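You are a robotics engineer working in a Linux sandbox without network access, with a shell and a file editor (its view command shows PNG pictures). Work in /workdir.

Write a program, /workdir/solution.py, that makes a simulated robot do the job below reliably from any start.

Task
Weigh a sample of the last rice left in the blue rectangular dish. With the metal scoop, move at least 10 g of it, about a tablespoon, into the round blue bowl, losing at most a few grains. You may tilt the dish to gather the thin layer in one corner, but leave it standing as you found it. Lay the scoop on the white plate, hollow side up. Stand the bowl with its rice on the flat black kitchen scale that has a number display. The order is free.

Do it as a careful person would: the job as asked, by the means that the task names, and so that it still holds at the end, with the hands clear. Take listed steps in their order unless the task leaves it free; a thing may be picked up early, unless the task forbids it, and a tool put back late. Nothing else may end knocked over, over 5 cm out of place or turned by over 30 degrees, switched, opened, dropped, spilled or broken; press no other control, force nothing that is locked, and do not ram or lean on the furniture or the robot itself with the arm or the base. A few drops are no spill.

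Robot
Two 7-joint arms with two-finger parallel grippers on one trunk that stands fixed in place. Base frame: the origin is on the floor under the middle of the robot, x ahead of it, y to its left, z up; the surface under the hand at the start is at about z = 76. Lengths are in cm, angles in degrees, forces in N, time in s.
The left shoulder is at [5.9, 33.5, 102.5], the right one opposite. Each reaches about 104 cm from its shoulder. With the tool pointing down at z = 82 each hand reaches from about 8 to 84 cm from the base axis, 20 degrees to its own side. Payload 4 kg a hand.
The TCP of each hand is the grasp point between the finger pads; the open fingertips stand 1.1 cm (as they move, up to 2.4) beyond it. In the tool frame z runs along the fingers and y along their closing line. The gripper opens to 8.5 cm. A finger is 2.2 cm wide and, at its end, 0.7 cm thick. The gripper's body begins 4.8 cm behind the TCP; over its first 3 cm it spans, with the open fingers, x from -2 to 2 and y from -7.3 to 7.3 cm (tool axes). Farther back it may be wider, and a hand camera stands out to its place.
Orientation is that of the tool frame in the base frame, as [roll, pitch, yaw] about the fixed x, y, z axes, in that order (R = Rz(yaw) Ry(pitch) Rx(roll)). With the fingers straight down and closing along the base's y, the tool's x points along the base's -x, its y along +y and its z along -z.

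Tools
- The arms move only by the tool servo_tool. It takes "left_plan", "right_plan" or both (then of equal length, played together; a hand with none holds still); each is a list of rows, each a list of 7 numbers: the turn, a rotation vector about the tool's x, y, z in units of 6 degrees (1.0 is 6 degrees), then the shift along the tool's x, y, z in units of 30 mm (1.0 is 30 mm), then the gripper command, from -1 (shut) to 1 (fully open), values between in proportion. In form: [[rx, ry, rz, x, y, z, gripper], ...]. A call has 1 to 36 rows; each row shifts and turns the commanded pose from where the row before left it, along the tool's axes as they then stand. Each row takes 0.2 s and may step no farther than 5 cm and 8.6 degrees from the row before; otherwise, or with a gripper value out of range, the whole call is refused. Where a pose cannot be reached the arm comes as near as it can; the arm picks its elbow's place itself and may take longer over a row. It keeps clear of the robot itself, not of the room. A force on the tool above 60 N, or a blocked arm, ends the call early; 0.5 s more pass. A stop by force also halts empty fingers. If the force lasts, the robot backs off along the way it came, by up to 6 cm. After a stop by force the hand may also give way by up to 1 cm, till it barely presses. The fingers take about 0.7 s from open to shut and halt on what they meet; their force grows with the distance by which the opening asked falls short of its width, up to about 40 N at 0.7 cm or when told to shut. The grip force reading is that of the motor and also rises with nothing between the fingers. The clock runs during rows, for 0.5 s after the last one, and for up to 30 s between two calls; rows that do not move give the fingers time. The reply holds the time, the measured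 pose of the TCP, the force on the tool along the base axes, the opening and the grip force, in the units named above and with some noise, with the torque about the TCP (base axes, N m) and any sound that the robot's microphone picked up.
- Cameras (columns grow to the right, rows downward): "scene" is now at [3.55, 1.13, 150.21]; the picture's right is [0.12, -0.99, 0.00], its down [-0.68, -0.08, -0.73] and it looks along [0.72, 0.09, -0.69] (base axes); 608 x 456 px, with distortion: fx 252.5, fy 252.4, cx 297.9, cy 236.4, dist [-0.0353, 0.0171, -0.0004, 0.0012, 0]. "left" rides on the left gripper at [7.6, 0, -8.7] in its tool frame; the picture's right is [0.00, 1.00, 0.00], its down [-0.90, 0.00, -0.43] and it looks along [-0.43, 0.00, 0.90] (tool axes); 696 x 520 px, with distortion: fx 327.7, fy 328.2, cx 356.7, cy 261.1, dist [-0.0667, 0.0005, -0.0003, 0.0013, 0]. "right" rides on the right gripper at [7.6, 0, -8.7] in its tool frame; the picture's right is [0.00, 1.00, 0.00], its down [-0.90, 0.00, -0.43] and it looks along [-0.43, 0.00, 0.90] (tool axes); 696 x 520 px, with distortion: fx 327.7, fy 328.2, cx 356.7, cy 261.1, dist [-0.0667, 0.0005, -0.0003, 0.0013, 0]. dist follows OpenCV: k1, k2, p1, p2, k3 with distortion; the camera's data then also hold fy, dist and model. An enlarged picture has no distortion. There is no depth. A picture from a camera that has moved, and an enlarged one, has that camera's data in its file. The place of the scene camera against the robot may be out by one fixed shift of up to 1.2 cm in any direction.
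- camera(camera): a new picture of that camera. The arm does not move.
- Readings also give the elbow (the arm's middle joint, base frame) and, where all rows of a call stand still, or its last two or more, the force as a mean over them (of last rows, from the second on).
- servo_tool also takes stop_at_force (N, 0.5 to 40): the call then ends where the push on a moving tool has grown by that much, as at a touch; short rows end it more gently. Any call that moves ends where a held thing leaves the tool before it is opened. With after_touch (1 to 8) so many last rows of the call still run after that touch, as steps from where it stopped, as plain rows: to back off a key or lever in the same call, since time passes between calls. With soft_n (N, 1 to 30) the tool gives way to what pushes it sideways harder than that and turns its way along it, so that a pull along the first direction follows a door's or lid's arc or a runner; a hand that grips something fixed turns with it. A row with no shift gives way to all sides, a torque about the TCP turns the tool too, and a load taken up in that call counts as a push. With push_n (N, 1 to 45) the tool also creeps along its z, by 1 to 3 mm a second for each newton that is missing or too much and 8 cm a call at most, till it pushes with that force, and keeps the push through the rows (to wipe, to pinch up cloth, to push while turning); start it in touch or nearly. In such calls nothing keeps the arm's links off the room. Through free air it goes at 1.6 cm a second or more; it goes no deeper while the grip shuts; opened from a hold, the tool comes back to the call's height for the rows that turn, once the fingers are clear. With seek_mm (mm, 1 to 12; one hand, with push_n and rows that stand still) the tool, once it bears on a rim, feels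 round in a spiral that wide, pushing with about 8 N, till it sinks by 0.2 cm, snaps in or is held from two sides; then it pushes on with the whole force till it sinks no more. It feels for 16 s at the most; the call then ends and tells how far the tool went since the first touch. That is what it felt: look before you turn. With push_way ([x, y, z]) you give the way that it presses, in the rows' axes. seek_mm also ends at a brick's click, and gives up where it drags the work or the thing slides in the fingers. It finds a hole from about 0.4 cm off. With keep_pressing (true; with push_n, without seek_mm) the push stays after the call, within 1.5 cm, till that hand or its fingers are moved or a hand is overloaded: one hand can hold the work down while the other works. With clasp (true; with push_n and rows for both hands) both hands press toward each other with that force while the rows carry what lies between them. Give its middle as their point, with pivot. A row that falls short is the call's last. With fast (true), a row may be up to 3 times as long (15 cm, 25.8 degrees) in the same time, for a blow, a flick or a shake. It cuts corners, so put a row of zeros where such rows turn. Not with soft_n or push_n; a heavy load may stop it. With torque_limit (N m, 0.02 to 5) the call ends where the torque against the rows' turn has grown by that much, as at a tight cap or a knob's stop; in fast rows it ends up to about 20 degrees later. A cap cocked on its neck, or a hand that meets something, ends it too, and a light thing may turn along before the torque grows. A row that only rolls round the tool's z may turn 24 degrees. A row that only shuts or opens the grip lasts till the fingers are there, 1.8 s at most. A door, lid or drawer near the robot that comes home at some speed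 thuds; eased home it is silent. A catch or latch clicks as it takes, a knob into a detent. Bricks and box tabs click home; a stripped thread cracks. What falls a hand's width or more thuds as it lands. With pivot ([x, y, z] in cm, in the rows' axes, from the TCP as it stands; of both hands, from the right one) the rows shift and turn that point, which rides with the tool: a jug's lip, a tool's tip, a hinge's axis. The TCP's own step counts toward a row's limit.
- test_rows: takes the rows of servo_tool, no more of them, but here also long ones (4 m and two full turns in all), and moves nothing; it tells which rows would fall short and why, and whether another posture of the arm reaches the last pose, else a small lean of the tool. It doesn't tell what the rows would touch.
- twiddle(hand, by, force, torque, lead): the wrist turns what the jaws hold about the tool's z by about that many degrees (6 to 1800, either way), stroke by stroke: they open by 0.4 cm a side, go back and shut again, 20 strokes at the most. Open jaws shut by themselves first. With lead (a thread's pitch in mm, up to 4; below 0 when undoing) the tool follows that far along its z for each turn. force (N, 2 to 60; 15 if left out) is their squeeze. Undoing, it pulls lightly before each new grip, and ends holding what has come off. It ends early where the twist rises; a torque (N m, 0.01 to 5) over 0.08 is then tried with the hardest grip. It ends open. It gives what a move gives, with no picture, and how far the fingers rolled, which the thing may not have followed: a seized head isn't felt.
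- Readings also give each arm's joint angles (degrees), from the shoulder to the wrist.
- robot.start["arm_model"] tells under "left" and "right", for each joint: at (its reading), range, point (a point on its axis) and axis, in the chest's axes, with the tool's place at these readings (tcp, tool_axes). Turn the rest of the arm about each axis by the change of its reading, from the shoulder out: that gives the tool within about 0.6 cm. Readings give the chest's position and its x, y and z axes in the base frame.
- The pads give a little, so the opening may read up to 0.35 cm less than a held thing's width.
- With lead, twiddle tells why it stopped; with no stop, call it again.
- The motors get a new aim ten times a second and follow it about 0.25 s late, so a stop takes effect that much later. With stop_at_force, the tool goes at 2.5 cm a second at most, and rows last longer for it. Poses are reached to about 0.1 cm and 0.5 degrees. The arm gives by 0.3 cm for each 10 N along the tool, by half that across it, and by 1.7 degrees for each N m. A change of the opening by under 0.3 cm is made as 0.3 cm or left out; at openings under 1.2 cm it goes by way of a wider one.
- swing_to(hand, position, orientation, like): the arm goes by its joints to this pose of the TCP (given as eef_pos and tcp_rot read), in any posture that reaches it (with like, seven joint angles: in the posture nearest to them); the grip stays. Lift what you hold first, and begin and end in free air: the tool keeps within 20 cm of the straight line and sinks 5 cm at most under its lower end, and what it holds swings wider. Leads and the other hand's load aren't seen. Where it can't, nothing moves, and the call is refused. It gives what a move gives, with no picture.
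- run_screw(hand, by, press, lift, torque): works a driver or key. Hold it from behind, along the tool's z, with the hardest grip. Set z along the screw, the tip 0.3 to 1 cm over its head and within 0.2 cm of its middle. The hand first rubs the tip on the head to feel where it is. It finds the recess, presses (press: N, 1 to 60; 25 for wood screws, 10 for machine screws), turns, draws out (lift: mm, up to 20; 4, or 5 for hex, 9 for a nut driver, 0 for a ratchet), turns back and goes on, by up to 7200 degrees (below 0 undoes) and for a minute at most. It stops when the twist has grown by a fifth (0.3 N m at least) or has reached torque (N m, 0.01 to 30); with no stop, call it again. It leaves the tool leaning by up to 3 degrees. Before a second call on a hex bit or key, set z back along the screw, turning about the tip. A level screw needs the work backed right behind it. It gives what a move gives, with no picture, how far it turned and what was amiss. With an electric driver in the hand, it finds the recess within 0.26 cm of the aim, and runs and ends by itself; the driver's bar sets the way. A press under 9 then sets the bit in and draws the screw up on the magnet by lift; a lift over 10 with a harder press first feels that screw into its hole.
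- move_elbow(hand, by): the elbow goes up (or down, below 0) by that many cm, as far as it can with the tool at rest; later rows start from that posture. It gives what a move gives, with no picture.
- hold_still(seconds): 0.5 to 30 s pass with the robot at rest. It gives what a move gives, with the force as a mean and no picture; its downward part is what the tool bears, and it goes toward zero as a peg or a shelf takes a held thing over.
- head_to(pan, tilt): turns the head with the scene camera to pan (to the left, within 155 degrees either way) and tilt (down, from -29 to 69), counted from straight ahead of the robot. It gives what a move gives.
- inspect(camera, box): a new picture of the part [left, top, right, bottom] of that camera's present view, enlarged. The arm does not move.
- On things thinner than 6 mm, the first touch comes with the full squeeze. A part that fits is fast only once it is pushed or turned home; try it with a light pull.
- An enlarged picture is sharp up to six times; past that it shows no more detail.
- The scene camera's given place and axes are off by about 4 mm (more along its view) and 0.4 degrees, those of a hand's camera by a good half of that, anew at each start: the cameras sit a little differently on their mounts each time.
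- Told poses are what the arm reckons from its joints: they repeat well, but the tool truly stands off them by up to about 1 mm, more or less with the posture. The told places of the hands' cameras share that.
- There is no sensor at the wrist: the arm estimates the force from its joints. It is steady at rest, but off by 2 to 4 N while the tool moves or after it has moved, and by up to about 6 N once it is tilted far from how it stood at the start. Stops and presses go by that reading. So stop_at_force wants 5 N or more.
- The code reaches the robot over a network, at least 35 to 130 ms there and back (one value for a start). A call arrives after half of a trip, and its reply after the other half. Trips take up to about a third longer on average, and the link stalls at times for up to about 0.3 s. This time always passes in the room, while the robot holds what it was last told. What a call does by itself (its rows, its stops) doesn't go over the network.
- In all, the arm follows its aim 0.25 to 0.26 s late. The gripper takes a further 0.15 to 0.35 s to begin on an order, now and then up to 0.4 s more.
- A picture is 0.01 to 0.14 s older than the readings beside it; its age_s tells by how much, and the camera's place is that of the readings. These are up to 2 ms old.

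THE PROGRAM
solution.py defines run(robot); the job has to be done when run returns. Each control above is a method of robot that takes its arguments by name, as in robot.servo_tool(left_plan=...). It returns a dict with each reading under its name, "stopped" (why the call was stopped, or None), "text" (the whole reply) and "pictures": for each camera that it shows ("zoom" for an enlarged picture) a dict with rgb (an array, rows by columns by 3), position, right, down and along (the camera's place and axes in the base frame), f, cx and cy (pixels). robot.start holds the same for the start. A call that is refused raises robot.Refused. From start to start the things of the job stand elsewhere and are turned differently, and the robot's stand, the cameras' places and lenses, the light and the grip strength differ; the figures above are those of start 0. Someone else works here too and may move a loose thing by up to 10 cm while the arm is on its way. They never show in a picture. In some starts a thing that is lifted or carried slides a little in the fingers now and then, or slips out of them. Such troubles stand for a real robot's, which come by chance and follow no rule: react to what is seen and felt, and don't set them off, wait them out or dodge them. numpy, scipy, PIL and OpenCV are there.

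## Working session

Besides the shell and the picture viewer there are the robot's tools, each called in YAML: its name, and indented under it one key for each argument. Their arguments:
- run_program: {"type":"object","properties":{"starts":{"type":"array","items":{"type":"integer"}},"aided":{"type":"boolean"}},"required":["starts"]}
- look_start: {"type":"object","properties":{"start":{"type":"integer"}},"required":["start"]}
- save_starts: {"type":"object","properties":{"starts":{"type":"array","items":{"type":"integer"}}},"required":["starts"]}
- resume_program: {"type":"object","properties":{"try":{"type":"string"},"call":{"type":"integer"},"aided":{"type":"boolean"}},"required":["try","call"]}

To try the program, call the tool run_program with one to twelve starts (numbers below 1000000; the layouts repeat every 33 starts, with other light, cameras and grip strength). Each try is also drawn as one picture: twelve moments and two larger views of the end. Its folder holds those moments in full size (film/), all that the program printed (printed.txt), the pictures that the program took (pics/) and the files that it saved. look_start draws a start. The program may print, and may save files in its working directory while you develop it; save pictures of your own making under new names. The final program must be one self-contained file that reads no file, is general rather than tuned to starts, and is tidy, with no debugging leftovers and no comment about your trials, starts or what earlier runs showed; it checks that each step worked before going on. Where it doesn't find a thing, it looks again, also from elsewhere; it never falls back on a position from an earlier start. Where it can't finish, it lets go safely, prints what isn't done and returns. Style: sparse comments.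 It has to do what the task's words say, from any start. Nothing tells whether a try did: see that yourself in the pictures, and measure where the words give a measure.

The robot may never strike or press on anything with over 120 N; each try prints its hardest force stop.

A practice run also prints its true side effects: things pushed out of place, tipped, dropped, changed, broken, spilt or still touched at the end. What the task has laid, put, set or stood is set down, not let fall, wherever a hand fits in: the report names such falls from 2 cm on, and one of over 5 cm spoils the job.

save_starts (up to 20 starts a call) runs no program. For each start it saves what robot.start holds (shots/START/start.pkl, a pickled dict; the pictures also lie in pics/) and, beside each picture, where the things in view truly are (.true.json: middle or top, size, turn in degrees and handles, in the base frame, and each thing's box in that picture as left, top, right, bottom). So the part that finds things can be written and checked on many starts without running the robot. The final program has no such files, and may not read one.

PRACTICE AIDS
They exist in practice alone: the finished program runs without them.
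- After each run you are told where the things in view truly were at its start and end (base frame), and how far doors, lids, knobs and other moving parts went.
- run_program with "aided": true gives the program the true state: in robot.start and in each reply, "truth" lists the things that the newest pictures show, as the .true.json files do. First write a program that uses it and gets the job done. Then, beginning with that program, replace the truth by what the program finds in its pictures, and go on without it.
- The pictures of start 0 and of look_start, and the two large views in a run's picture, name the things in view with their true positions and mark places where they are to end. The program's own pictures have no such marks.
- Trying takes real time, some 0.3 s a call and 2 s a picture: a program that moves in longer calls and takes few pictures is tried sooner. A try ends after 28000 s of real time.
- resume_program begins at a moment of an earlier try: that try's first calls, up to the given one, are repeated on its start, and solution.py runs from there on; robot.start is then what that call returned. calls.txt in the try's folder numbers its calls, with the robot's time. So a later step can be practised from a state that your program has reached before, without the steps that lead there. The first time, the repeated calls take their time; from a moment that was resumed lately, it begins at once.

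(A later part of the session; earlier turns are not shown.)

run_program:
  starts: [212,213,214,215,216,217,218,219,220,221,222,223]
  aided: true

```text
start 212: the program ran to its end; ended at 124 s after 67 calls; force stops 0; side effects: none; picture: runs/025_start212/film.png
truly, at the start (base frame, cm): flour scoop middle [60.0, 27.0, 78.1], turned -180.0 degrees; oven dish middle [59.0, 7.0, 79.0], turned 90.0 degrees; cereal bowl middle [57.9, -21.9, 79.4], turned 3.0 degrees; side plate middle [57.2, 52.7, 77.0], turned 29.0 degrees; kitchen scale pan top [66.6, -41.0, 77.8], turned -90.0 degrees; sandwich press switch middle [70.7, -18.0, 78.8], turned to -7.0 degrees (shut -7.0, open 7.0); kitchen scale tare button middle [56.2, -46.5, 77.9], slid to -0.0 (shut 0.0, open 0.2); kitchen scale middle [64.8, -41.0, 76.9], turned -90.0 degrees; sandwich press plate middle [82.1, -7.0, 85.3], turned to -0.0 degrees (shut 0.0, open 100.0)
truly, at the end (base frame, cm): flour scoop middle [55.4, 54.4, 78.9], turned 161.0 degrees; oven dish middle [59.0, 6.4, 79.0], turned 91.0 degrees; cereal bowl middle [67.0, -40.9, 81.2], turned 7.0 degrees; side plate middle [57.2, 52.7, 77.0], turned 30.0 degrees; kitchen scale pan top [66.6, -41.0, 77.8], turned -90.0 degrees; kitchen scale tare button middle [56.2, -46.5, 77.9], slid to -0.0 (shut 0.0, open 0.2); kitchen scale middle [64.8, -41.0, 76.9], turned -90.0 degrees; rice tub middle [84.8, -41.0, 82.0], turned -90.0 degrees; induction plate heat dial middle [66.6, 81.1, 79.7], turned to 210.0 degrees (shut 210.0, open 0.0); slow cooker heat dial middle [76.1, 41.0, 81.2], turned to 210.0 degrees (shut 210.0, open 0.0); sandwich press switch middle [70.7, -18.0, 78.8], turned to -7.0 degrees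 (shut -7.0, open 7.0)
truly, parts that move: sandwich press switch turns from -7 (shut) to 7 (open) degrees: -7 at the start, -7 to -7 on the way, -7 at the end; kitchen scale tare button slides from 0 (shut) to 2 (open) mm: -0 at the start, -0 to -0 on the way, -0 at the end; sandwich press plate turns from 0 (shut) to 100 (open) degrees: -0 at the start, -0 to -0 on the way, -0 at the end; slow cooker heat dial turns from 210 (shut) to 0 (open) degrees: 210 at the start, 210 to 210 on the way, 210 at the end; induction plate heat dial turns from 210 (shut) to 0 (open) degrees: 210 at the start, 210 to 210 on the way, 210 at the end

start 213: the program ran to its end; ended at 116 s after 62 calls; force stops 0; side effects: none; picture: runs/025_start213/film.png
truly, at the start (base frame, cm): flour scoop middle [64.2, 42.2, 78.1], turned -175.0 degrees; oven dish middle [59.0, 12.0, 79.0], turned 90.0 degrees; cereal bowl middle [60.5, -15.3, 79.4], turned -162.0 degrees; side plate middle [59.5, 66.4, 77.0], turned 79.0 degrees; kitchen scale pan top [66.6, -36.0, 77.8], turned -90.0 degrees; sandwich press switch middle [70.7, -13.0, 78.8], turned to -7.0 degrees (shut -7.0, open 7.0); kitchen scale middle [64.8, -36.0, 76.9], turned -90.0 degrees; kitchen scale tare button middle [56.2, -41.5, 77.9], slid to -0.0 (shut 0.0, open 0.2); sandwich press plate middle [82.1, -2.0, 85.3], turned to -0.0 degrees (shut 0.0, open 100.0); slow cooker heat dial middle [76.1, 46.0, 81.2], turned to 210.0 degrees (shut 210.0, open 0.0); sandwich press middle [84.4, -2.0, 79.4], turned -90.0 degrees; rice tub middle [84.8, -36.0, 82.0], turned -90.0 degrees
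truly, at the end (base frame, cm): flour scoop middle [56.9, 67.1, 78.9], turned -180.0 degrees; oven dish middle [59.0, 11.9, 79.0], turned 90.0 degrees; cereal bowl middle [66.8, -36.1, 81.2], turned -160.0 degrees; side plate middle [59.5, 66.4, 77.0], turned 79.0 degrees; kitchen scale pan top [66.6, -36.0, 77.8], turned -90.0 degrees; kitchen scale tare button middle [56.2, -41.5, 77.9], slid to -0.0 (shut 0.0, open 0.2); kitchen scale middle [64.8, -36.0, 76.9], turned -90.0 degrees; rice tub middle [84.8, -36.0, 82.0], turned -90.0 degrees; induction plate heat dial middle [66.6, 86.1, 79.7], turned to 210.0 degrees (shut 210.0, open 0.0); sandwich press switch middle [70.7, -13.0, 78.8], turned to -7.0 degrees (shut -7.0, open 7.0)
truly, parts that move: sandwich press switch turns from -7 (shut) to 7 (open) degrees: -7 at the start, -7 to -7 on the way, -7 at the end; kitchen scale tare button slides from 0 (shut) to 2 (open) mm: -0 at the start, -0 to -0 on the way, -0 at the end; sandwich press plate turns from 0 (shut) to 100 (open) degrees: -0 at the start, -0 to -0 on the way, -0 at the end; slow cooker heat dial turns from 210 (shut) to 0 (open) degrees: 210 at the start, 210 to 210 on the way, 210 at the end; induction plate heat dial turns from 210 (shut) to 0 (open) degrees: 210 at the start, 210 to 210 on the way, 210 at the end

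start 214: the program ran to its end; ended at 124 s after 73 calls; force stops 0; side effects: none; picture: runs/025_start214/film.png
truly, at the start (base frame, cm): flour scoop middle [60.0, 22.0, 78.1], turned -180.0 degrees; oven dish middle [59.0, 2.0, 79.0], turned 90.0 degrees; cereal bowl middle [58.0, -24.0, 79.4], turned 90.0 degrees; side plate middle [58.0, 41.0, 77.0], turned -176.0 degrees; kitchen scale pan top [66.6, -46.0, 77.8], turned -90.0 degrees; slow cooker heat dial middle [76.1, 36.0, 81.2], turned to 210.0 degrees (shut 210.0, open 0.0); sandwich press switch middle [70.7, -23.0, 78.8], turned to -7.0 degrees (shut -7.0, open 7.0); kitchen scale tare button middle [56.2, -51.5, 77.9], slid to -0.0 (shut 0.0, open 0.2); kitchen scale middle [64.8, -46.0, 76.9], turned -90.0 degrees; slow cooker lid middle [89.1, 36.0, 96.5], turned -90.0 degrees; sandwich press plate middle [82.1, -12.0, 85.3], turned to -0.0 degrees (shut 0.0, open 100.0); slow cooker middle [89.1, 36.0, 85.0], turned -90.0 degrees
truly, at the end (base frame, cm): flour scoop middle [56.1, 43.1, 78.9], turned 150.0 degrees; oven dish middle [59.0, 2.0, 79.0], turned 90.0 degrees; cereal bowl middle [66.9, -46.1, 81.2], turned 90.0 degrees; side plate middle [58.0, 41.0, 77.0], turned -176.0 degrees; kitchen scale pan top [66.6, -46.0, 77.8], turned -90.0 degrees; kitchen scale tare button middle [56.2, -51.5, 77.9], slid to -0.0 (shut 0.0, open 0.2); kitchen scale middle [64.8, -46.0, 76.9], turned -90.0 degrees; slow cooker heat dial middle [76.1, 36.0, 81.2], turned to 210.0 degrees (shut 210.0, open 0.0); rice tub middle [84.8, -46.0, 82.0], turned -90.0 degrees; slow cooker lid middle [89.1, 36.0, 96.5], turned -90.0 degrees; induction plate heat dial middle [66.6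, 76.1, 79.7], turned to 210.0 degrees (shut 210.0, open 0.0); sandwich press switch middle [70.7, -23.0, 78.8], turned to -7.0 degrees (shut -7.0, open 7.0)
truly, parts that move: slow cooker heat dial turns from 210 (shut) to 0 (open) degrees: 210 at the start, 210 to 210 on the way, 210 at the end; sandwich press switch turns from -7 (shut) to 7 (open) degrees: -7 at the start, -7 to -7 on the way, -7 at the end; kitchen scale tare button slides from 0 (shut) to 2 (open) mm: -0 at the start, -0 to -0 on the way, -0 at the end; sandwich press plate turns from 0 (shut) to 100 (open) degrees: -0 at the start, -0 to -0 on the way, -0 at the end; induction plate heat dial turns from 210 (shut) to 0 (open) degrees: 210 at the start, 210 to 210 on the way, 210 at the end

start 215: the program ran to its end; ended at 123 s after 67 calls; force stops 0; side effects: none; picture: runs/025_start215/film.png
truly, at the start (base frame, cm): flour scoop middle [66.5, 24.2, 78.1], turned 175.0 degrees; oven dish middle [61.0, -1.2, 79.0], turned 95.0 degrees; cereal bowl middle [65.5, -26.5, 79.4], turned 173.0 degrees; side plate middle [66.2, 45.2, 77.0], turned -18.0 degrees; kitchen scale pan top [71.6, -46.0, 77.8], turned -90.0 degrees; sandwich press switch middle [75.7, -23.0, 78.8], turned to -7.0 degrees (shut -7.0, open 7.0); slow cooker heat dial middle [81.1, 36.0, 81.2], turned to 210.0 degrees (shut 210.0, open 0.0); kitchen scale tare button middle [61.2, -51.5, 77.9], slid to -0.0 (shut 0.0, open 0.2); kitchen scale middle [69.8, -46.0, 76.9], turned -90.0 degrees; sandwich press plate middle [87.1, -12.0, 85.3], turned to -0.0 degrees (shut 0.0, open 100.0)
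truly, at the end (base frame, cm): flour scoop middle [63.5, 46.7, 78.9], turned 160.0 degrees; oven dish middle [61.0, -1.2, 79.0], turned 95.0 degrees; cereal bowl middle [71.6, -46.0, 81.2], turned 171.0 degrees; side plate middle [66.2, 45.2, 77.0], turned -18.0 degrees; kitchen scale pan top [71.6, -46.0, 77.8], turned -90.0 degrees; kitchen scale tare button middle [61.2, -51.5, 77.9], slid to -0.0 (shut 0.0, open 0.2); kitchen scale middle [69.8, -46.0, 76.9], turned -90.0 degrees; slow cooker heat dial middle [81.1, 36.0, 81.2], turned to 210.0 degrees (shut 210.0, open 0.0); induction plate heat dial middle [71.6, 76.1, 79.7], turned to 210.0 degrees (shut 210.0, open 0.0); rice tub middle [89.8, -46.0, 82.0], turned -90.0 degrees
truly, parts that move: sandwich press switch turns from -7 (shut) to 7 (open) degrees: -7 at the start, -7 to -7 on the way, -7 at the end; slow cooker heat dial turns from 210 (shut) to 0 (open) degrees: 210 at the start, 210 to 210 on the way, 210 at the end; kitchen scale tare button slides from 0 (shut) to 2 (open) mm: -0 at the start, -0 to -0 on the way, -0 at the end; sandwich press plate turns from 0 (shut) to 100 (open) degrees: -0 at the start, -0 to -0 on the way, -0 at the end; induction plate heat dial turns from 210 (shut) to 0 (open) degrees: 210 at the start, 210 to 210 on the way, 210 at the end

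start 216: the program ran to its end; ended at 210 s after 104 calls; force stops 0; side effects: none; picture: runs/025_start216/film.png
truly, at the start (base frame, cm): flour scoop middle [62.0, 33.5, 78.1], turned -13.0 degrees; oven dish middle [59.0, 12.0, 79.0], turned 90.0 degrees; cereal bowl middle [55.7, -14.2, 79.4], turned 17.0 degrees; side plate middle [58.1, 54.9, 77.0], turned 60.0 degrees; kitchen scale pan top [66.6, -36.0, 77.8], turned -90.0 degrees; sandwich press switch middle [70.7, -13.0, 78.8], turned to -7.0 degrees (shut -7.0, open 7.0); kitchen scale middle [64.8, -36.0, 76.9], turned -90.0 degrees; kitchen scale tare button middle [56.2, -41.5, 77.9], slid to -0.0 (shut 0.0, open 0.2); sandwich press plate middle [82.1, -2.0, 85.3], turned to -0.0 degrees (shut 0.0, open 100.0); sandwich press middle [84.4, -2.0, 79.4], turned -90.0 degrees; rice tub middle [84.8, -36.0, 82.0], turned -90.0 degrees; slow cooker heat dial middle [76.1, 46.0, 81.2], turned to 210.0 degrees (shut 210.0, open 0.0)
truly, at the end (base frame, cm): flour scoop middle [55.9, 56.0, 78.9], turned 171.0 degrees; oven dish middle [59.0, 11.7, 79.0], turned 90.0 degrees; cereal bowl middle [66.9, -36.2, 81.2], turned 17.0 degrees; side plate middle [58.1, 54.9, 77.0], turned 60.0 degrees; kitchen scale pan top [66.8, -36.2, 77.8], turned -89.0 degrees; kitchen scale tare button middle [56.5, -41.8, 77.9], slid to -0.0 (shut 0.0, open 0.2); kitchen scale middle [65.0, -36.2, 76.9], turned -89.0 degrees; rice tub middle [84.8, -36.0, 82.0], turned -90.0 degrees; slow cooker heat dial middle [76.1, 46.0, 81.2], turned to 210.0 degrees (shut 210.0, open 0.0); induction plate heat dial middle [66.6, 86.1, 79.7], turned to 210.0 degrees (shut 210.0, open 0.0); sandwich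 press switch middle [70.7, -13.0, 78.8], turned to -7.0 degrees (shut -7.0, open 7.0)
truly, parts that move: sandwich press switch turns from -7 (shut) to 7 (open) degrees: -7 at the start, -7 to -7 on the way, -7 at the end; kitchen scale tare button slides from 0 (shut) to 2 (open) mm: -0 at the start, -0 to -0 on the way, -0 at the end; sandwich press plate turns from 0 (shut) to 100 (open) degrees: -0 at the start, -0 to -0 on the way, -0 at the end; slow cooker heat dial turns from 210 (shut) to 0 (open) degrees: 210 at the start, 210 to 210 on the way, 210 at the end; induction plate heat dial turns from 210 (shut) to 0 (open) degrees: 210 at the start, 210 to 210 on the way, 210 at the end
Setback: a move was stopped (stopped in row 4 (left hand): the held thing left the tool; the commanded pose is now the measured one).

start 217: the program ran to its end; ended at 120 s after 67 calls; force stops 0; side effects: none; picture: runs/025_start217/film.png
truly, at the start (base frame, cm): flour scoop middle [60.0, 27.0, 78.1], turned -180.0 degrees; oven dish middle [59.0, 7.0, 79.0], turned 90.0 degrees; cereal bowl middle [56.3, -20.6, 79.4], turned -176.0 degrees; side plate middle [61.7, 46.5, 77.0], turned -69.0 degrees; kitchen scale pan top [66.6, -41.0, 77.8], turned -90.0 degrees; slow cooker heat dial middle [76.1, 41.0, 81.2], turned to 210.0 degrees (shut 210.0, open 0.0); sandwich press switch middle [70.7, -18.0, 78.8], turned to -7.0 degrees (shut -7.0, open 7.0); slow cooker lid middle [89.1, 41.0, 96.5], turned -90.0 degrees; kitchen scale middle [64.8, -41.0, 76.9], turned -90.0 degrees; kitchen scale tare button middle [56.2, -46.5, 77.9], slid to -0.0 (shut 0.0, open 0.2); slow cooker middle [89.1, 41.0, 85.0], turned -90.0 degrees;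 sandwich press plate middle [82.1, -7.0, 85.3], turned to -0.0 degrees (shut 0.0, open 100.0); sandwich press middle [84.4, -7.0, 79.4], turned -90.0 degrees
truly, at the end (base frame, cm): flour scoop middle [59.8, 48.2, 78.9], turned 150.0 degrees; oven dish middle [59.0, 7.0, 79.0], turned 90.0 degrees; cereal bowl middle [67.0, -40.9, 81.2], turned -175.0 degrees; side plate middle [61.7, 46.5, 77.0], turned -69.0 degrees; kitchen scale pan top [66.6, -41.0, 77.8], turned -90.0 degrees; kitchen scale tare button middle [56.2, -46.5, 77.9], slid to -0.0 (shut 0.0, open 0.2); kitchen scale middle [64.8, -41.0, 76.9], turned -90.0 degrees; slow cooker heat dial middle [76.1, 41.0, 81.2], turned to 210.0 degrees (shut 210.0, open 0.0); rice tub middle [84.8, -41.0, 82.0], turned -90.0 degrees; slow cooker lid middle [89.1, 41.0, 96.5], turned -90.0 degrees; induction plate heat dial middle [66.6, 81.1, 79.7], turned to 210.0 degrees (shut 210.0, open 0.0); sandwich press switch middle [70.7, -18.0, 78.8], turned to -7.0 degrees (shut -7.0, open 7.0)
truly, parts that move: slow cooker heat dial turns from 210 (shut) to 0 (open) degrees: 210 at the start, 210 to 210 on the way, 210 at the end; sandwich press switch turns from -7 (shut) to 7 (open) degrees: -7 at the start, -7 to -7 on the way, -7 at the end; kitchen scale tare button slides from 0 (shut) to 2 (open) mm: -0 at the start, -0 to -0 on the way, -0 at the end; sandwich press plate turns from 0 (shut) to 100 (open) degrees: -0 at the start, -0 to -0 on the way, -0 at the end; induction plate heat dial turns from 210 (shut) to 0 (open) degrees: 210 at the start, 210 to 210 on the way, 210 at the end

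start 218: the program ran to its end; ended at 229 s after 123 calls; force stops 0; side effects: none; picture: runs/025_start218/film.png
truly, at the start (base frame, cm): flour scoop middle [61.3, 29.0, 78.1], turned -176.0 degrees; oven dish middle [59.0, 7.0, 79.0], turned 90.0 degrees; cereal bowl middle [57.7, -22.4, 79.4], turned -80.0 degrees; side plate middle [63.0, 45.6, 77.0], turned 7.0 degrees; kitchen scale pan top [66.6, -41.0, 77.8], turned -90.0 degrees; sandwich press switch middle [70.7, -18.0, 78.8], turned to -7.0 degrees (shut -7.0, open 7.0); kitchen scale middle [64.8, -41.0, 76.9], turned -90.0 degrees; sandwich press plate middle [82.1, -7.0, 85.3], turned to -0.0 degrees (shut 0.0, open 100.0); kitchen scale tare button middle [56.2, -46.5, 77.9], slid to -0.0 (shut 0.0, open 0.2); sandwich press middle [84.4, -7.0, 79.4], turned -90.0 degrees; rice tub middle [84.8, -41.0, 82.0], turned -90.0 degrees
truly, at the end (base frame, cm): flour scoop middle [60.8, 47.1, 78.9], turned 160.0 degrees; oven dish middle [59.0, 7.0, 79.0], turned 90.0 degrees; cereal bowl middle [66.6, -41.2, 81.2], turned -77.0 degrees; side plate middle [63.0, 45.6, 77.0], turned 7.0 degrees; kitchen scale pan top [66.6, -41.0, 77.8], turned -90.0 degrees; kitchen scale tare button middle [56.2, -46.5, 77.9], slid to -0.0 (shut 0.0, open 0.2); kitchen scale middle [64.8, -41.0, 76.9], turned -90.0 degrees; slow cooker heat dial middle [76.1, 41.0, 81.2], turned to 210.0 degrees (shut 210.0, open 0.0); rice tub middle [84.8, -41.0, 82.0], turned -90.0 degrees; slow cooker lid middle [89.1, 41.0, 96.5], turned -90.0 degrees; sandwich press switch middle [70.7, -18.0, 78.8], turned to -7.0 degrees (shut -7.0, open 7.0); induction plate heat dial middle [66.7, 81.0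, 79.7], turned to 210.0 degrees (shut 210.0, open 0.0)
truly, parts that move: sandwich press switch turns from -7 (shut) to 7 (open) degrees: -7 at the start, -7 to -7 on the way, -7 at the end; sandwich press plate turns from 0 (shut) to 100 (open) degrees: -0 at the start, -0 to -0 on the way, -0 at the end; kitchen scale tare button slides from 0 (shut) to 2 (open) mm: -0 at the start, -0 to -0 on the way, -0 at the end; slow cooker heat dial turns from 210 (shut) to 0 (open) degrees: 210 at the start, 210 to 210 on the way, 210 at the end; induction plate heat dial turns from 210 (shut) to 0 (open) degrees: 210 at the start, 210 to 210 on the way, 210 at the end
Setback: a move was stopped (stopped in row 4 (left hand): the held thing left the tool; the commanded pose is now the measured one).
Setback: a move was stopped (stopped in row 5 (left hand): the held thing left the tool; the commanded pose is now the measured one).
Setback: a move was stopped (stopped in row 4 (left hand): the held thing left the tool; the commanded pose is now the measured one).

start 219: the program ran to its end; ended at 113 s after 62 calls; force stops 0; side effects: none; picture: runs/025_start219/film.png
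truly, at the start (base frame, cm): flour scoop middle [60.0, 27.0, 78.1], turned -180.0 degrees; oven dish middle [59.0, 7.0, 79.0], turned 90.0 degrees; cereal bowl middle [54.3, -20.6, 79.4], turned -30.0 degrees; side plate middle [57.7, 57.9, 77.0], turned 20.0 degrees; kitchen scale pan top [66.6, -41.0, 77.8], turned -90.0 degrees; sandwich press switch middle [70.7, -18.0, 78.8], turned to -7.0 degrees (shut -7.0, open 7.0); sandwich press plate middle [82.1, -7.0, 85.3], turned to -0.0 degrees (shut 0.0, open 100.0); kitchen scale middle [64.8, -41.0, 76.9], turned -90.0 degrees; kitchen scale tare button middle [56.2, -46.5, 77.9], slid to -0.0 (shut 0.0, open 0.2); sandwich press middle [84.4, -7.0, 79.4], turned -90.0 degrees; slow cooker heat dial middle [76.1, 41.0, 81.2], turned to 210.0 degrees (shut 210.0, open 0.0); rice tub middle [84.8, -41.0, 82.0], turned -90.0 degrees
truly, at the end (base frame, cm): flour scoop middle [55.4, 59.4, 78.9], turned 160.0 degrees; oven dish middle [59.0, 6.3, 79.0], turned 91.0 degrees; cereal bowl middle [66.7, -41.2, 81.2], turned -30.0 degrees; side plate middle [57.7, 57.9, 77.0], turned 20.0 degrees; kitchen scale pan top [66.6, -41.0, 77.8], turned -90.0 degrees; kitchen scale tare button middle [56.2, -46.5, 77.9], slid to -0.0 (shut 0.0, open 0.2); kitchen scale middle [64.8, -41.0, 76.9], turned -90.0 degrees; induction plate heat dial middle [66.6, 81.1, 79.7], turned to 210.0 degrees (shut 210.0, open 0.0); rice tub middle [84.8, -41.0, 82.0], turned -90.0 degrees; sandwich press switch middle [70.7, -18.0, 78.8], turned to -7.0 degrees (shut -7.0, open 7.0)
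truly, parts that move: sandwich press switch turns from -7 (shut) to 7 (open) degrees: -7 at the start, -7 to -7 on the way, -7 at the end; sandwich press plate turns from 0 (shut) to 100 (open) degrees: -0 at the start, -0 to -0 on the way, -0 at the end; kitchen scale tare button slides from 0 (shut) to 2 (open) mm: -0 at the start, -0 to -0 on the way, -0 at the end; slow cooker heat dial turns from 210 (shut) to 0 (open) degrees: 210 at the start, 210 to 210 on the way, 210 at the end; induction plate heat dial turns from 210 (shut) to 0 (open) degrees: 210 at the start, 210 to 210 on the way, 210 at the end

start 220: the program ran to its end; ended at 117 s after 62 calls; force stops 0; side effects: none; picture: runs/025_start220/film.png
truly, at the start (base frame, cm): flour scoop middle [60.0, 32.0, 78.1], turned 180.0 degrees; oven dish middle [59.0, 12.0, 79.0], turned 90.0 degrees; cereal bowl middle [60.7, -12.9, 79.4], turned 14.0 degrees; side plate middle [63.8, 57.9, 77.0], turned 167.0 degrees; kitchen scale pan top [66.6, -36.0, 77.8], turned -90.0 degrees; sandwich press switch middle [70.7, -13.0, 78.8], turned to -7.0 degrees (shut -7.0, open 7.0); kitchen scale middle [64.8, -36.0, 76.9], turned -90.0 degrees; kitchen scale tare button middle [56.2, -41.5, 77.9], slid to -0.0 (shut 0.0, open 0.2); sandwich press plate middle [82.1, -2.0, 85.3], turned to -0.0 degrees (shut 0.0, open 100.0); rice tub middle [84.8, -36.0, 82.0], turned -90.0 degrees; sandwich press middle [84.4, -2.0, 79.4], turned -90.0 degrees
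truly, at the end (base frame, cm): flour scoop middle [61.0, 59.3, 78.8], turned 169.0 degrees; oven dish middle [59.0, 12.0, 79.0], turned 90.0 degrees; cereal bowl middle [67.0, -36.1, 81.2], turned 16.0 degrees; side plate middle [63.8, 57.9, 77.0], turned 167.0 degrees; kitchen scale pan top [66.6, -36.0, 77.8], turned -90.0 degrees; kitchen scale tare button middle [56.2, -41.5, 77.9], slid to -0.0 (shut 0.0, open 0.2); kitchen scale middle [64.8, -36.0, 76.9], turned -90.0 degrees; rice tub middle [84.8, -36.0, 82.0], turned -90.0 degrees; slow cooker heat dial middle [76.1, 46.0, 81.2], turned to 210.0 degrees (shut 210.0, open 0.0); induction plate heat dial middle [66.7, 86.0, 79.7], turned to 210.0 degrees (shut 210.0, open 0.0); sandwich press switch middle [70.7, -13.0, 78.8], turned to -7.0 degrees (shut -7.0, open 7.0)
truly, parts that move: sandwich press switch turns from -7 (shut) to 7 (open) degrees: -7 at the start, -7 to -7 on the way, -7 at the end; kitchen scale tare button slides from 0 (shut) to 2 (open) mm: -0 at the start, -0 to -0 on the way, -0 at the end; sandwich press plate turns from 0 (shut) to 100 (open) degrees: -0 at the start, -0 to -0 on the way, -0 at the end; slow cooker heat dial turns from 210 (shut) to 0 (open) degrees: 210 at the start, 210 to 210 on the way, 210 at the end; induction plate heat dial turns from 210 (shut) to 0 (open) degrees: 210 at the start, 210 to 210 on the way, 210 at the end

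start 221: the program ran to its end; ended at 124 s after 62 calls; force stops 0; side effects: none; picture: runs/025_start221/film.png
truly, at the start (base frame, cm): flour scoop middle [60.0, 22.0, 78.1], turned 180.0 degrees; oven dish middle [59.0, 2.0, 79.0], turned 90.0 degrees; cereal bowl middle [53.9, -23.3, 79.4], turned 1.0 degrees; side plate middle [65.1, 53.3, 77.0], turned -1.0 degrees; kitchen scale pan top [66.6, -46.0, 77.8], turned -90.0 degrees; sandwich press switch middle [70.7, -23.0, 78.8], turned to -7.0 degrees (shut -7.0, open 7.0); sandwich press plate middle [82.1, -12.0, 85.3], turned to -0.0 degrees (shut 0.0, open 100.0); kitchen scale middle [64.8, -46.0, 76.9], turned -90.0 degrees; sandwich press middle [84.4, -12.0, 79.4], turned -90.0 degrees; kitchen scale tare button middle [56.2, -51.5, 77.9], slid to -0.0 (shut 0.0, open 0.2)
truly, at the end (base frame, cm): flour scoop middle [62.3, 54.3, 78.8], turned 171.0 degrees; oven dish middle [59.0, 2.0, 79.0], turned 90.0 degrees; cereal bowl middle [66.7, -46.0, 81.2], turned 3.0 degrees; side plate middle [65.1, 53.3, 77.0], turned -1.0 degrees; kitchen scale pan top [66.6, -46.0, 77.8], turned -90.0 degrees; kitchen scale tare button middle [56.2, -51.5, 77.9], slid to -0.0 (shut 0.0, open 0.2); kitchen scale middle [64.8, -46.0, 76.9], turned -90.0 degrees; induction plate heat dial middle [66.7, 76.0, 79.7], turned to 210.0 degrees (shut 210.0, open 0.0); rice tub middle [84.8, -46.0, 82.0], turned -90.0 degrees; slow cooker heat dial middle [76.1, 36.0, 81.2], turned to 210.0 degrees (shut 210.0, open 0.0); sandwich press switch middle [70.7, -23.0, 78.8], turned to -7.0 degrees (shut -7.0, open 7.0)
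truly, parts that move: sandwich press switch turns from -7 (shut) to 7 (open) degrees: -7 at the start, -7 to -7 on the way, -7 at the end; sandwich press plate turns from 0 (shut) to 100 (open) degrees: -0 at the start, -0 to -0 on the way, -0 at the end; kitchen scale tare button slides from 0 (shut) to 2 (open) mm: -0 at the start, -0 to -0 on the way, -0 at the end; slow cooker heat dial turns from 210 (shut) to 0 (open) degrees: 210 at the start, 210 to 210 on the way, 210 at the end; induction plate heat dial turns from 210 (shut) to 0 (open) degrees: 210 at the start, 210 to 210 on the way, 210 at the end

start 222: the program ran to its end; ended at 235 s after 136 calls; force stops 0; side effects: none; picture: runs/025_start222/film.png
truly, at the start (base frame, cm): flour scoop middle [56.8, 38.4, 78.1], turned 21.0 degrees; oven dish middle [59.0, 12.0, 79.0], turned 90.0 degrees; cereal bowl middle [56.2, -12.9, 79.4], turned -77.0 degrees; side plate middle [57.3, 61.8, 77.0], turned 52.0 degrees; kitchen scale pan top [66.6, -36.0, 77.8], turned -90.0 degrees; sandwich press switch middle [70.7, -13.0, 78.8], turned to -7.0 degrees (shut -7.0, open 7.0); sandwich press plate middle [82.1, -2.0, 85.3], turned to -0.0 degrees (shut 0.0, open 100.0); slow cooker heat dial middle [76.1, 46.0, 81.2], turned to 210.0 degrees (shut 210.0, open 0.0); kitchen scale middle [64.8, -36.0, 76.9], turned -90.0 degrees; kitchen scale tare button middle [56.2, -41.5, 77.9], slid to -0.0 (shut 0.0, open 0.2)
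truly, at the end (base frame, cm): flour scoop middle [54.5, 62.7, 78.8], turned 170.0 degrees; oven dish middle [59.0, 12.0, 79.0], turned 90.0 degrees; cereal bowl middle [66.5, -36.2, 81.2], turned -77.0 degrees; side plate middle [57.3, 61.8, 77.0], turned 52.0 degrees; kitchen scale pan top [66.6, -36.0, 77.8], turned -90.0 degrees; kitchen scale tare button middle [56.2, -41.5, 77.9], slid to -0.0 (shut 0.0, open 0.2); kitchen scale middle [64.8, -36.0, 76.9], turned -90.0 degrees; rice tub middle [84.8, -36.0, 82.0], turned -90.0 degrees; induction plate heat dial middle [66.7, 86.0, 79.7], turned to 210.0 degrees (shut 210.0, open 0.0); sandwich press switch middle [70.7, -13.0, 78.8], turned to -7.0 degrees (shut -7.0, open 7.0)
truly, parts that move: sandwich press switch turns from -7 (shut) to 7 (open) degrees: -7 at the start, -7 to -7 on the way, -7 at the end; sandwich press plate turns from 0 (shut) to 100 (open) degrees: -0 at the start, -0 to -0 on the way, -0 at the end; slow cooker heat dial turns from 210 (shut) to 0 (open) degrees: 210 at the start, 210 to 210 on the way, 210 at the end; kitchen scale tare button slides from 0 (shut) to 2 (open) mm: -0 at the start, -0 to -0 on the way, -0 at the end; induction plate heat dial turns from 210 (shut) to 0 (open) degrees: 210 at the start, 210 to 210 on the way, 210 at the end
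Setback: too little rice reached the bowl.
Setback: too little rice reached the bowl.
Setback: too little rice reached the bowl.
Setback: too little rice reached the bowl.
Setback: too little rice reached the bowl.
Setback: too little rice reached the bowl.
Setback: too little rice reached the bowl.
Setback: too little rice reached the bowl.
Not done: moving 10 g of rice into the bowl.

start 223: the program ran to its end; ended at 113 s after 62 calls; force stops 0; side effects: none; picture: runs/025_start223/film.png
truly, at the start (base frame, cm): flour scoop middle [60.0, 32.0, 78.1], turned -180.0 degrees; oven dish middle [59.0, 12.0, 79.0], turned 90.0 degrees; cereal bowl middle [58.0, -17.4, 79.4], turned 175.0 degrees; side plate middle [58.5, 51.8, 77.0], turned 52.0 degrees; kitchen scale pan top [66.6, -36.0, 77.8], turned -90.0 degrees; sandwich press switch middle [70.7, -13.0, 78.8], turned to -7.0 degrees (shut -7.0, open 7.0); kitchen scale middle [64.8, -36.0, 76.9], turned -90.0 degrees; kitchen scale tare button middle [56.2, -41.5, 77.9], slid to -0.0 (shut 0.0, open 0.2); sandwich press plate middle [82.1, -2.0, 85.3], turned to -0.0 degrees (shut 0.0, open 100.0); slow cooker heat dial middle [76.1, 46.0, 81.2], turned to 210.0 degrees (shut 210.0, open 0.0); rice tub middle [84.8, -36.0, 82.0], turned -90.0 degrees; sandwich press middle [84.4, -2.0, 79.4], turned -90.0 degrees; slow cooker lid middle [89.1, 46.0, 96.5], turned -90.0 degrees
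truly, at the end (base frame, cm): flour scoop middle [55.8, 53.6, 78.8], turned 159.0 degrees; oven dish middle [59.0, 12.0, 79.0], turned 90.0 degrees; cereal bowl middle [66.7, -36.0, 81.2], turned 174.0 degrees; side plate middle [58.4, 51.9, 77.0], turned 51.0 degrees; kitchen scale pan top [66.6, -36.0, 77.8], turned -90.0 degrees; kitchen scale tare button middle [56.2, -41.5, 77.9], slid to -0.0 (shut 0.0, open 0.2); kitchen scale middle [64.8, -36.0, 76.9], turned -90.0 degrees; rice tub middle [84.8, -36.0, 82.0], turned -90.0 degrees; slow cooker heat dial middle [76.1, 46.0, 81.2], turned to 210.0 degrees (shut 210.0, open 0.0); slow cooker lid middle [89.1, 46.0, 96.5], turned -90.0 degrees; sandwich press switch middle [70.7, -13.0, 78.8], turned to -7.0 degrees (shut -7.0, open 7.0)
truly, parts that move: sandwich press switch turns from -7 (shut) to 7 (open) degrees: -7 at the start, -7 to -7 on the way, -7 at the end; kitchen scale tare button slides from 0 (shut) to 2 (open) mm: -0 at the start, -0 to -0 on the way, -0 at the end; sandwich press plate turns from 0 (shut) to 100 (open) degrees: -0 at the start, -0 to -0 on the way, -0 at the end; slow cooker heat dial turns from 210 (shut) to 0 (open) degrees: 210 at the start, 210 to 210 on the way, 210 at the end; induction plate heat dial turns from 210 (shut) to 0 (open) degrees: 210 at the start, 210 to 210 on the way, 210 at the end
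```

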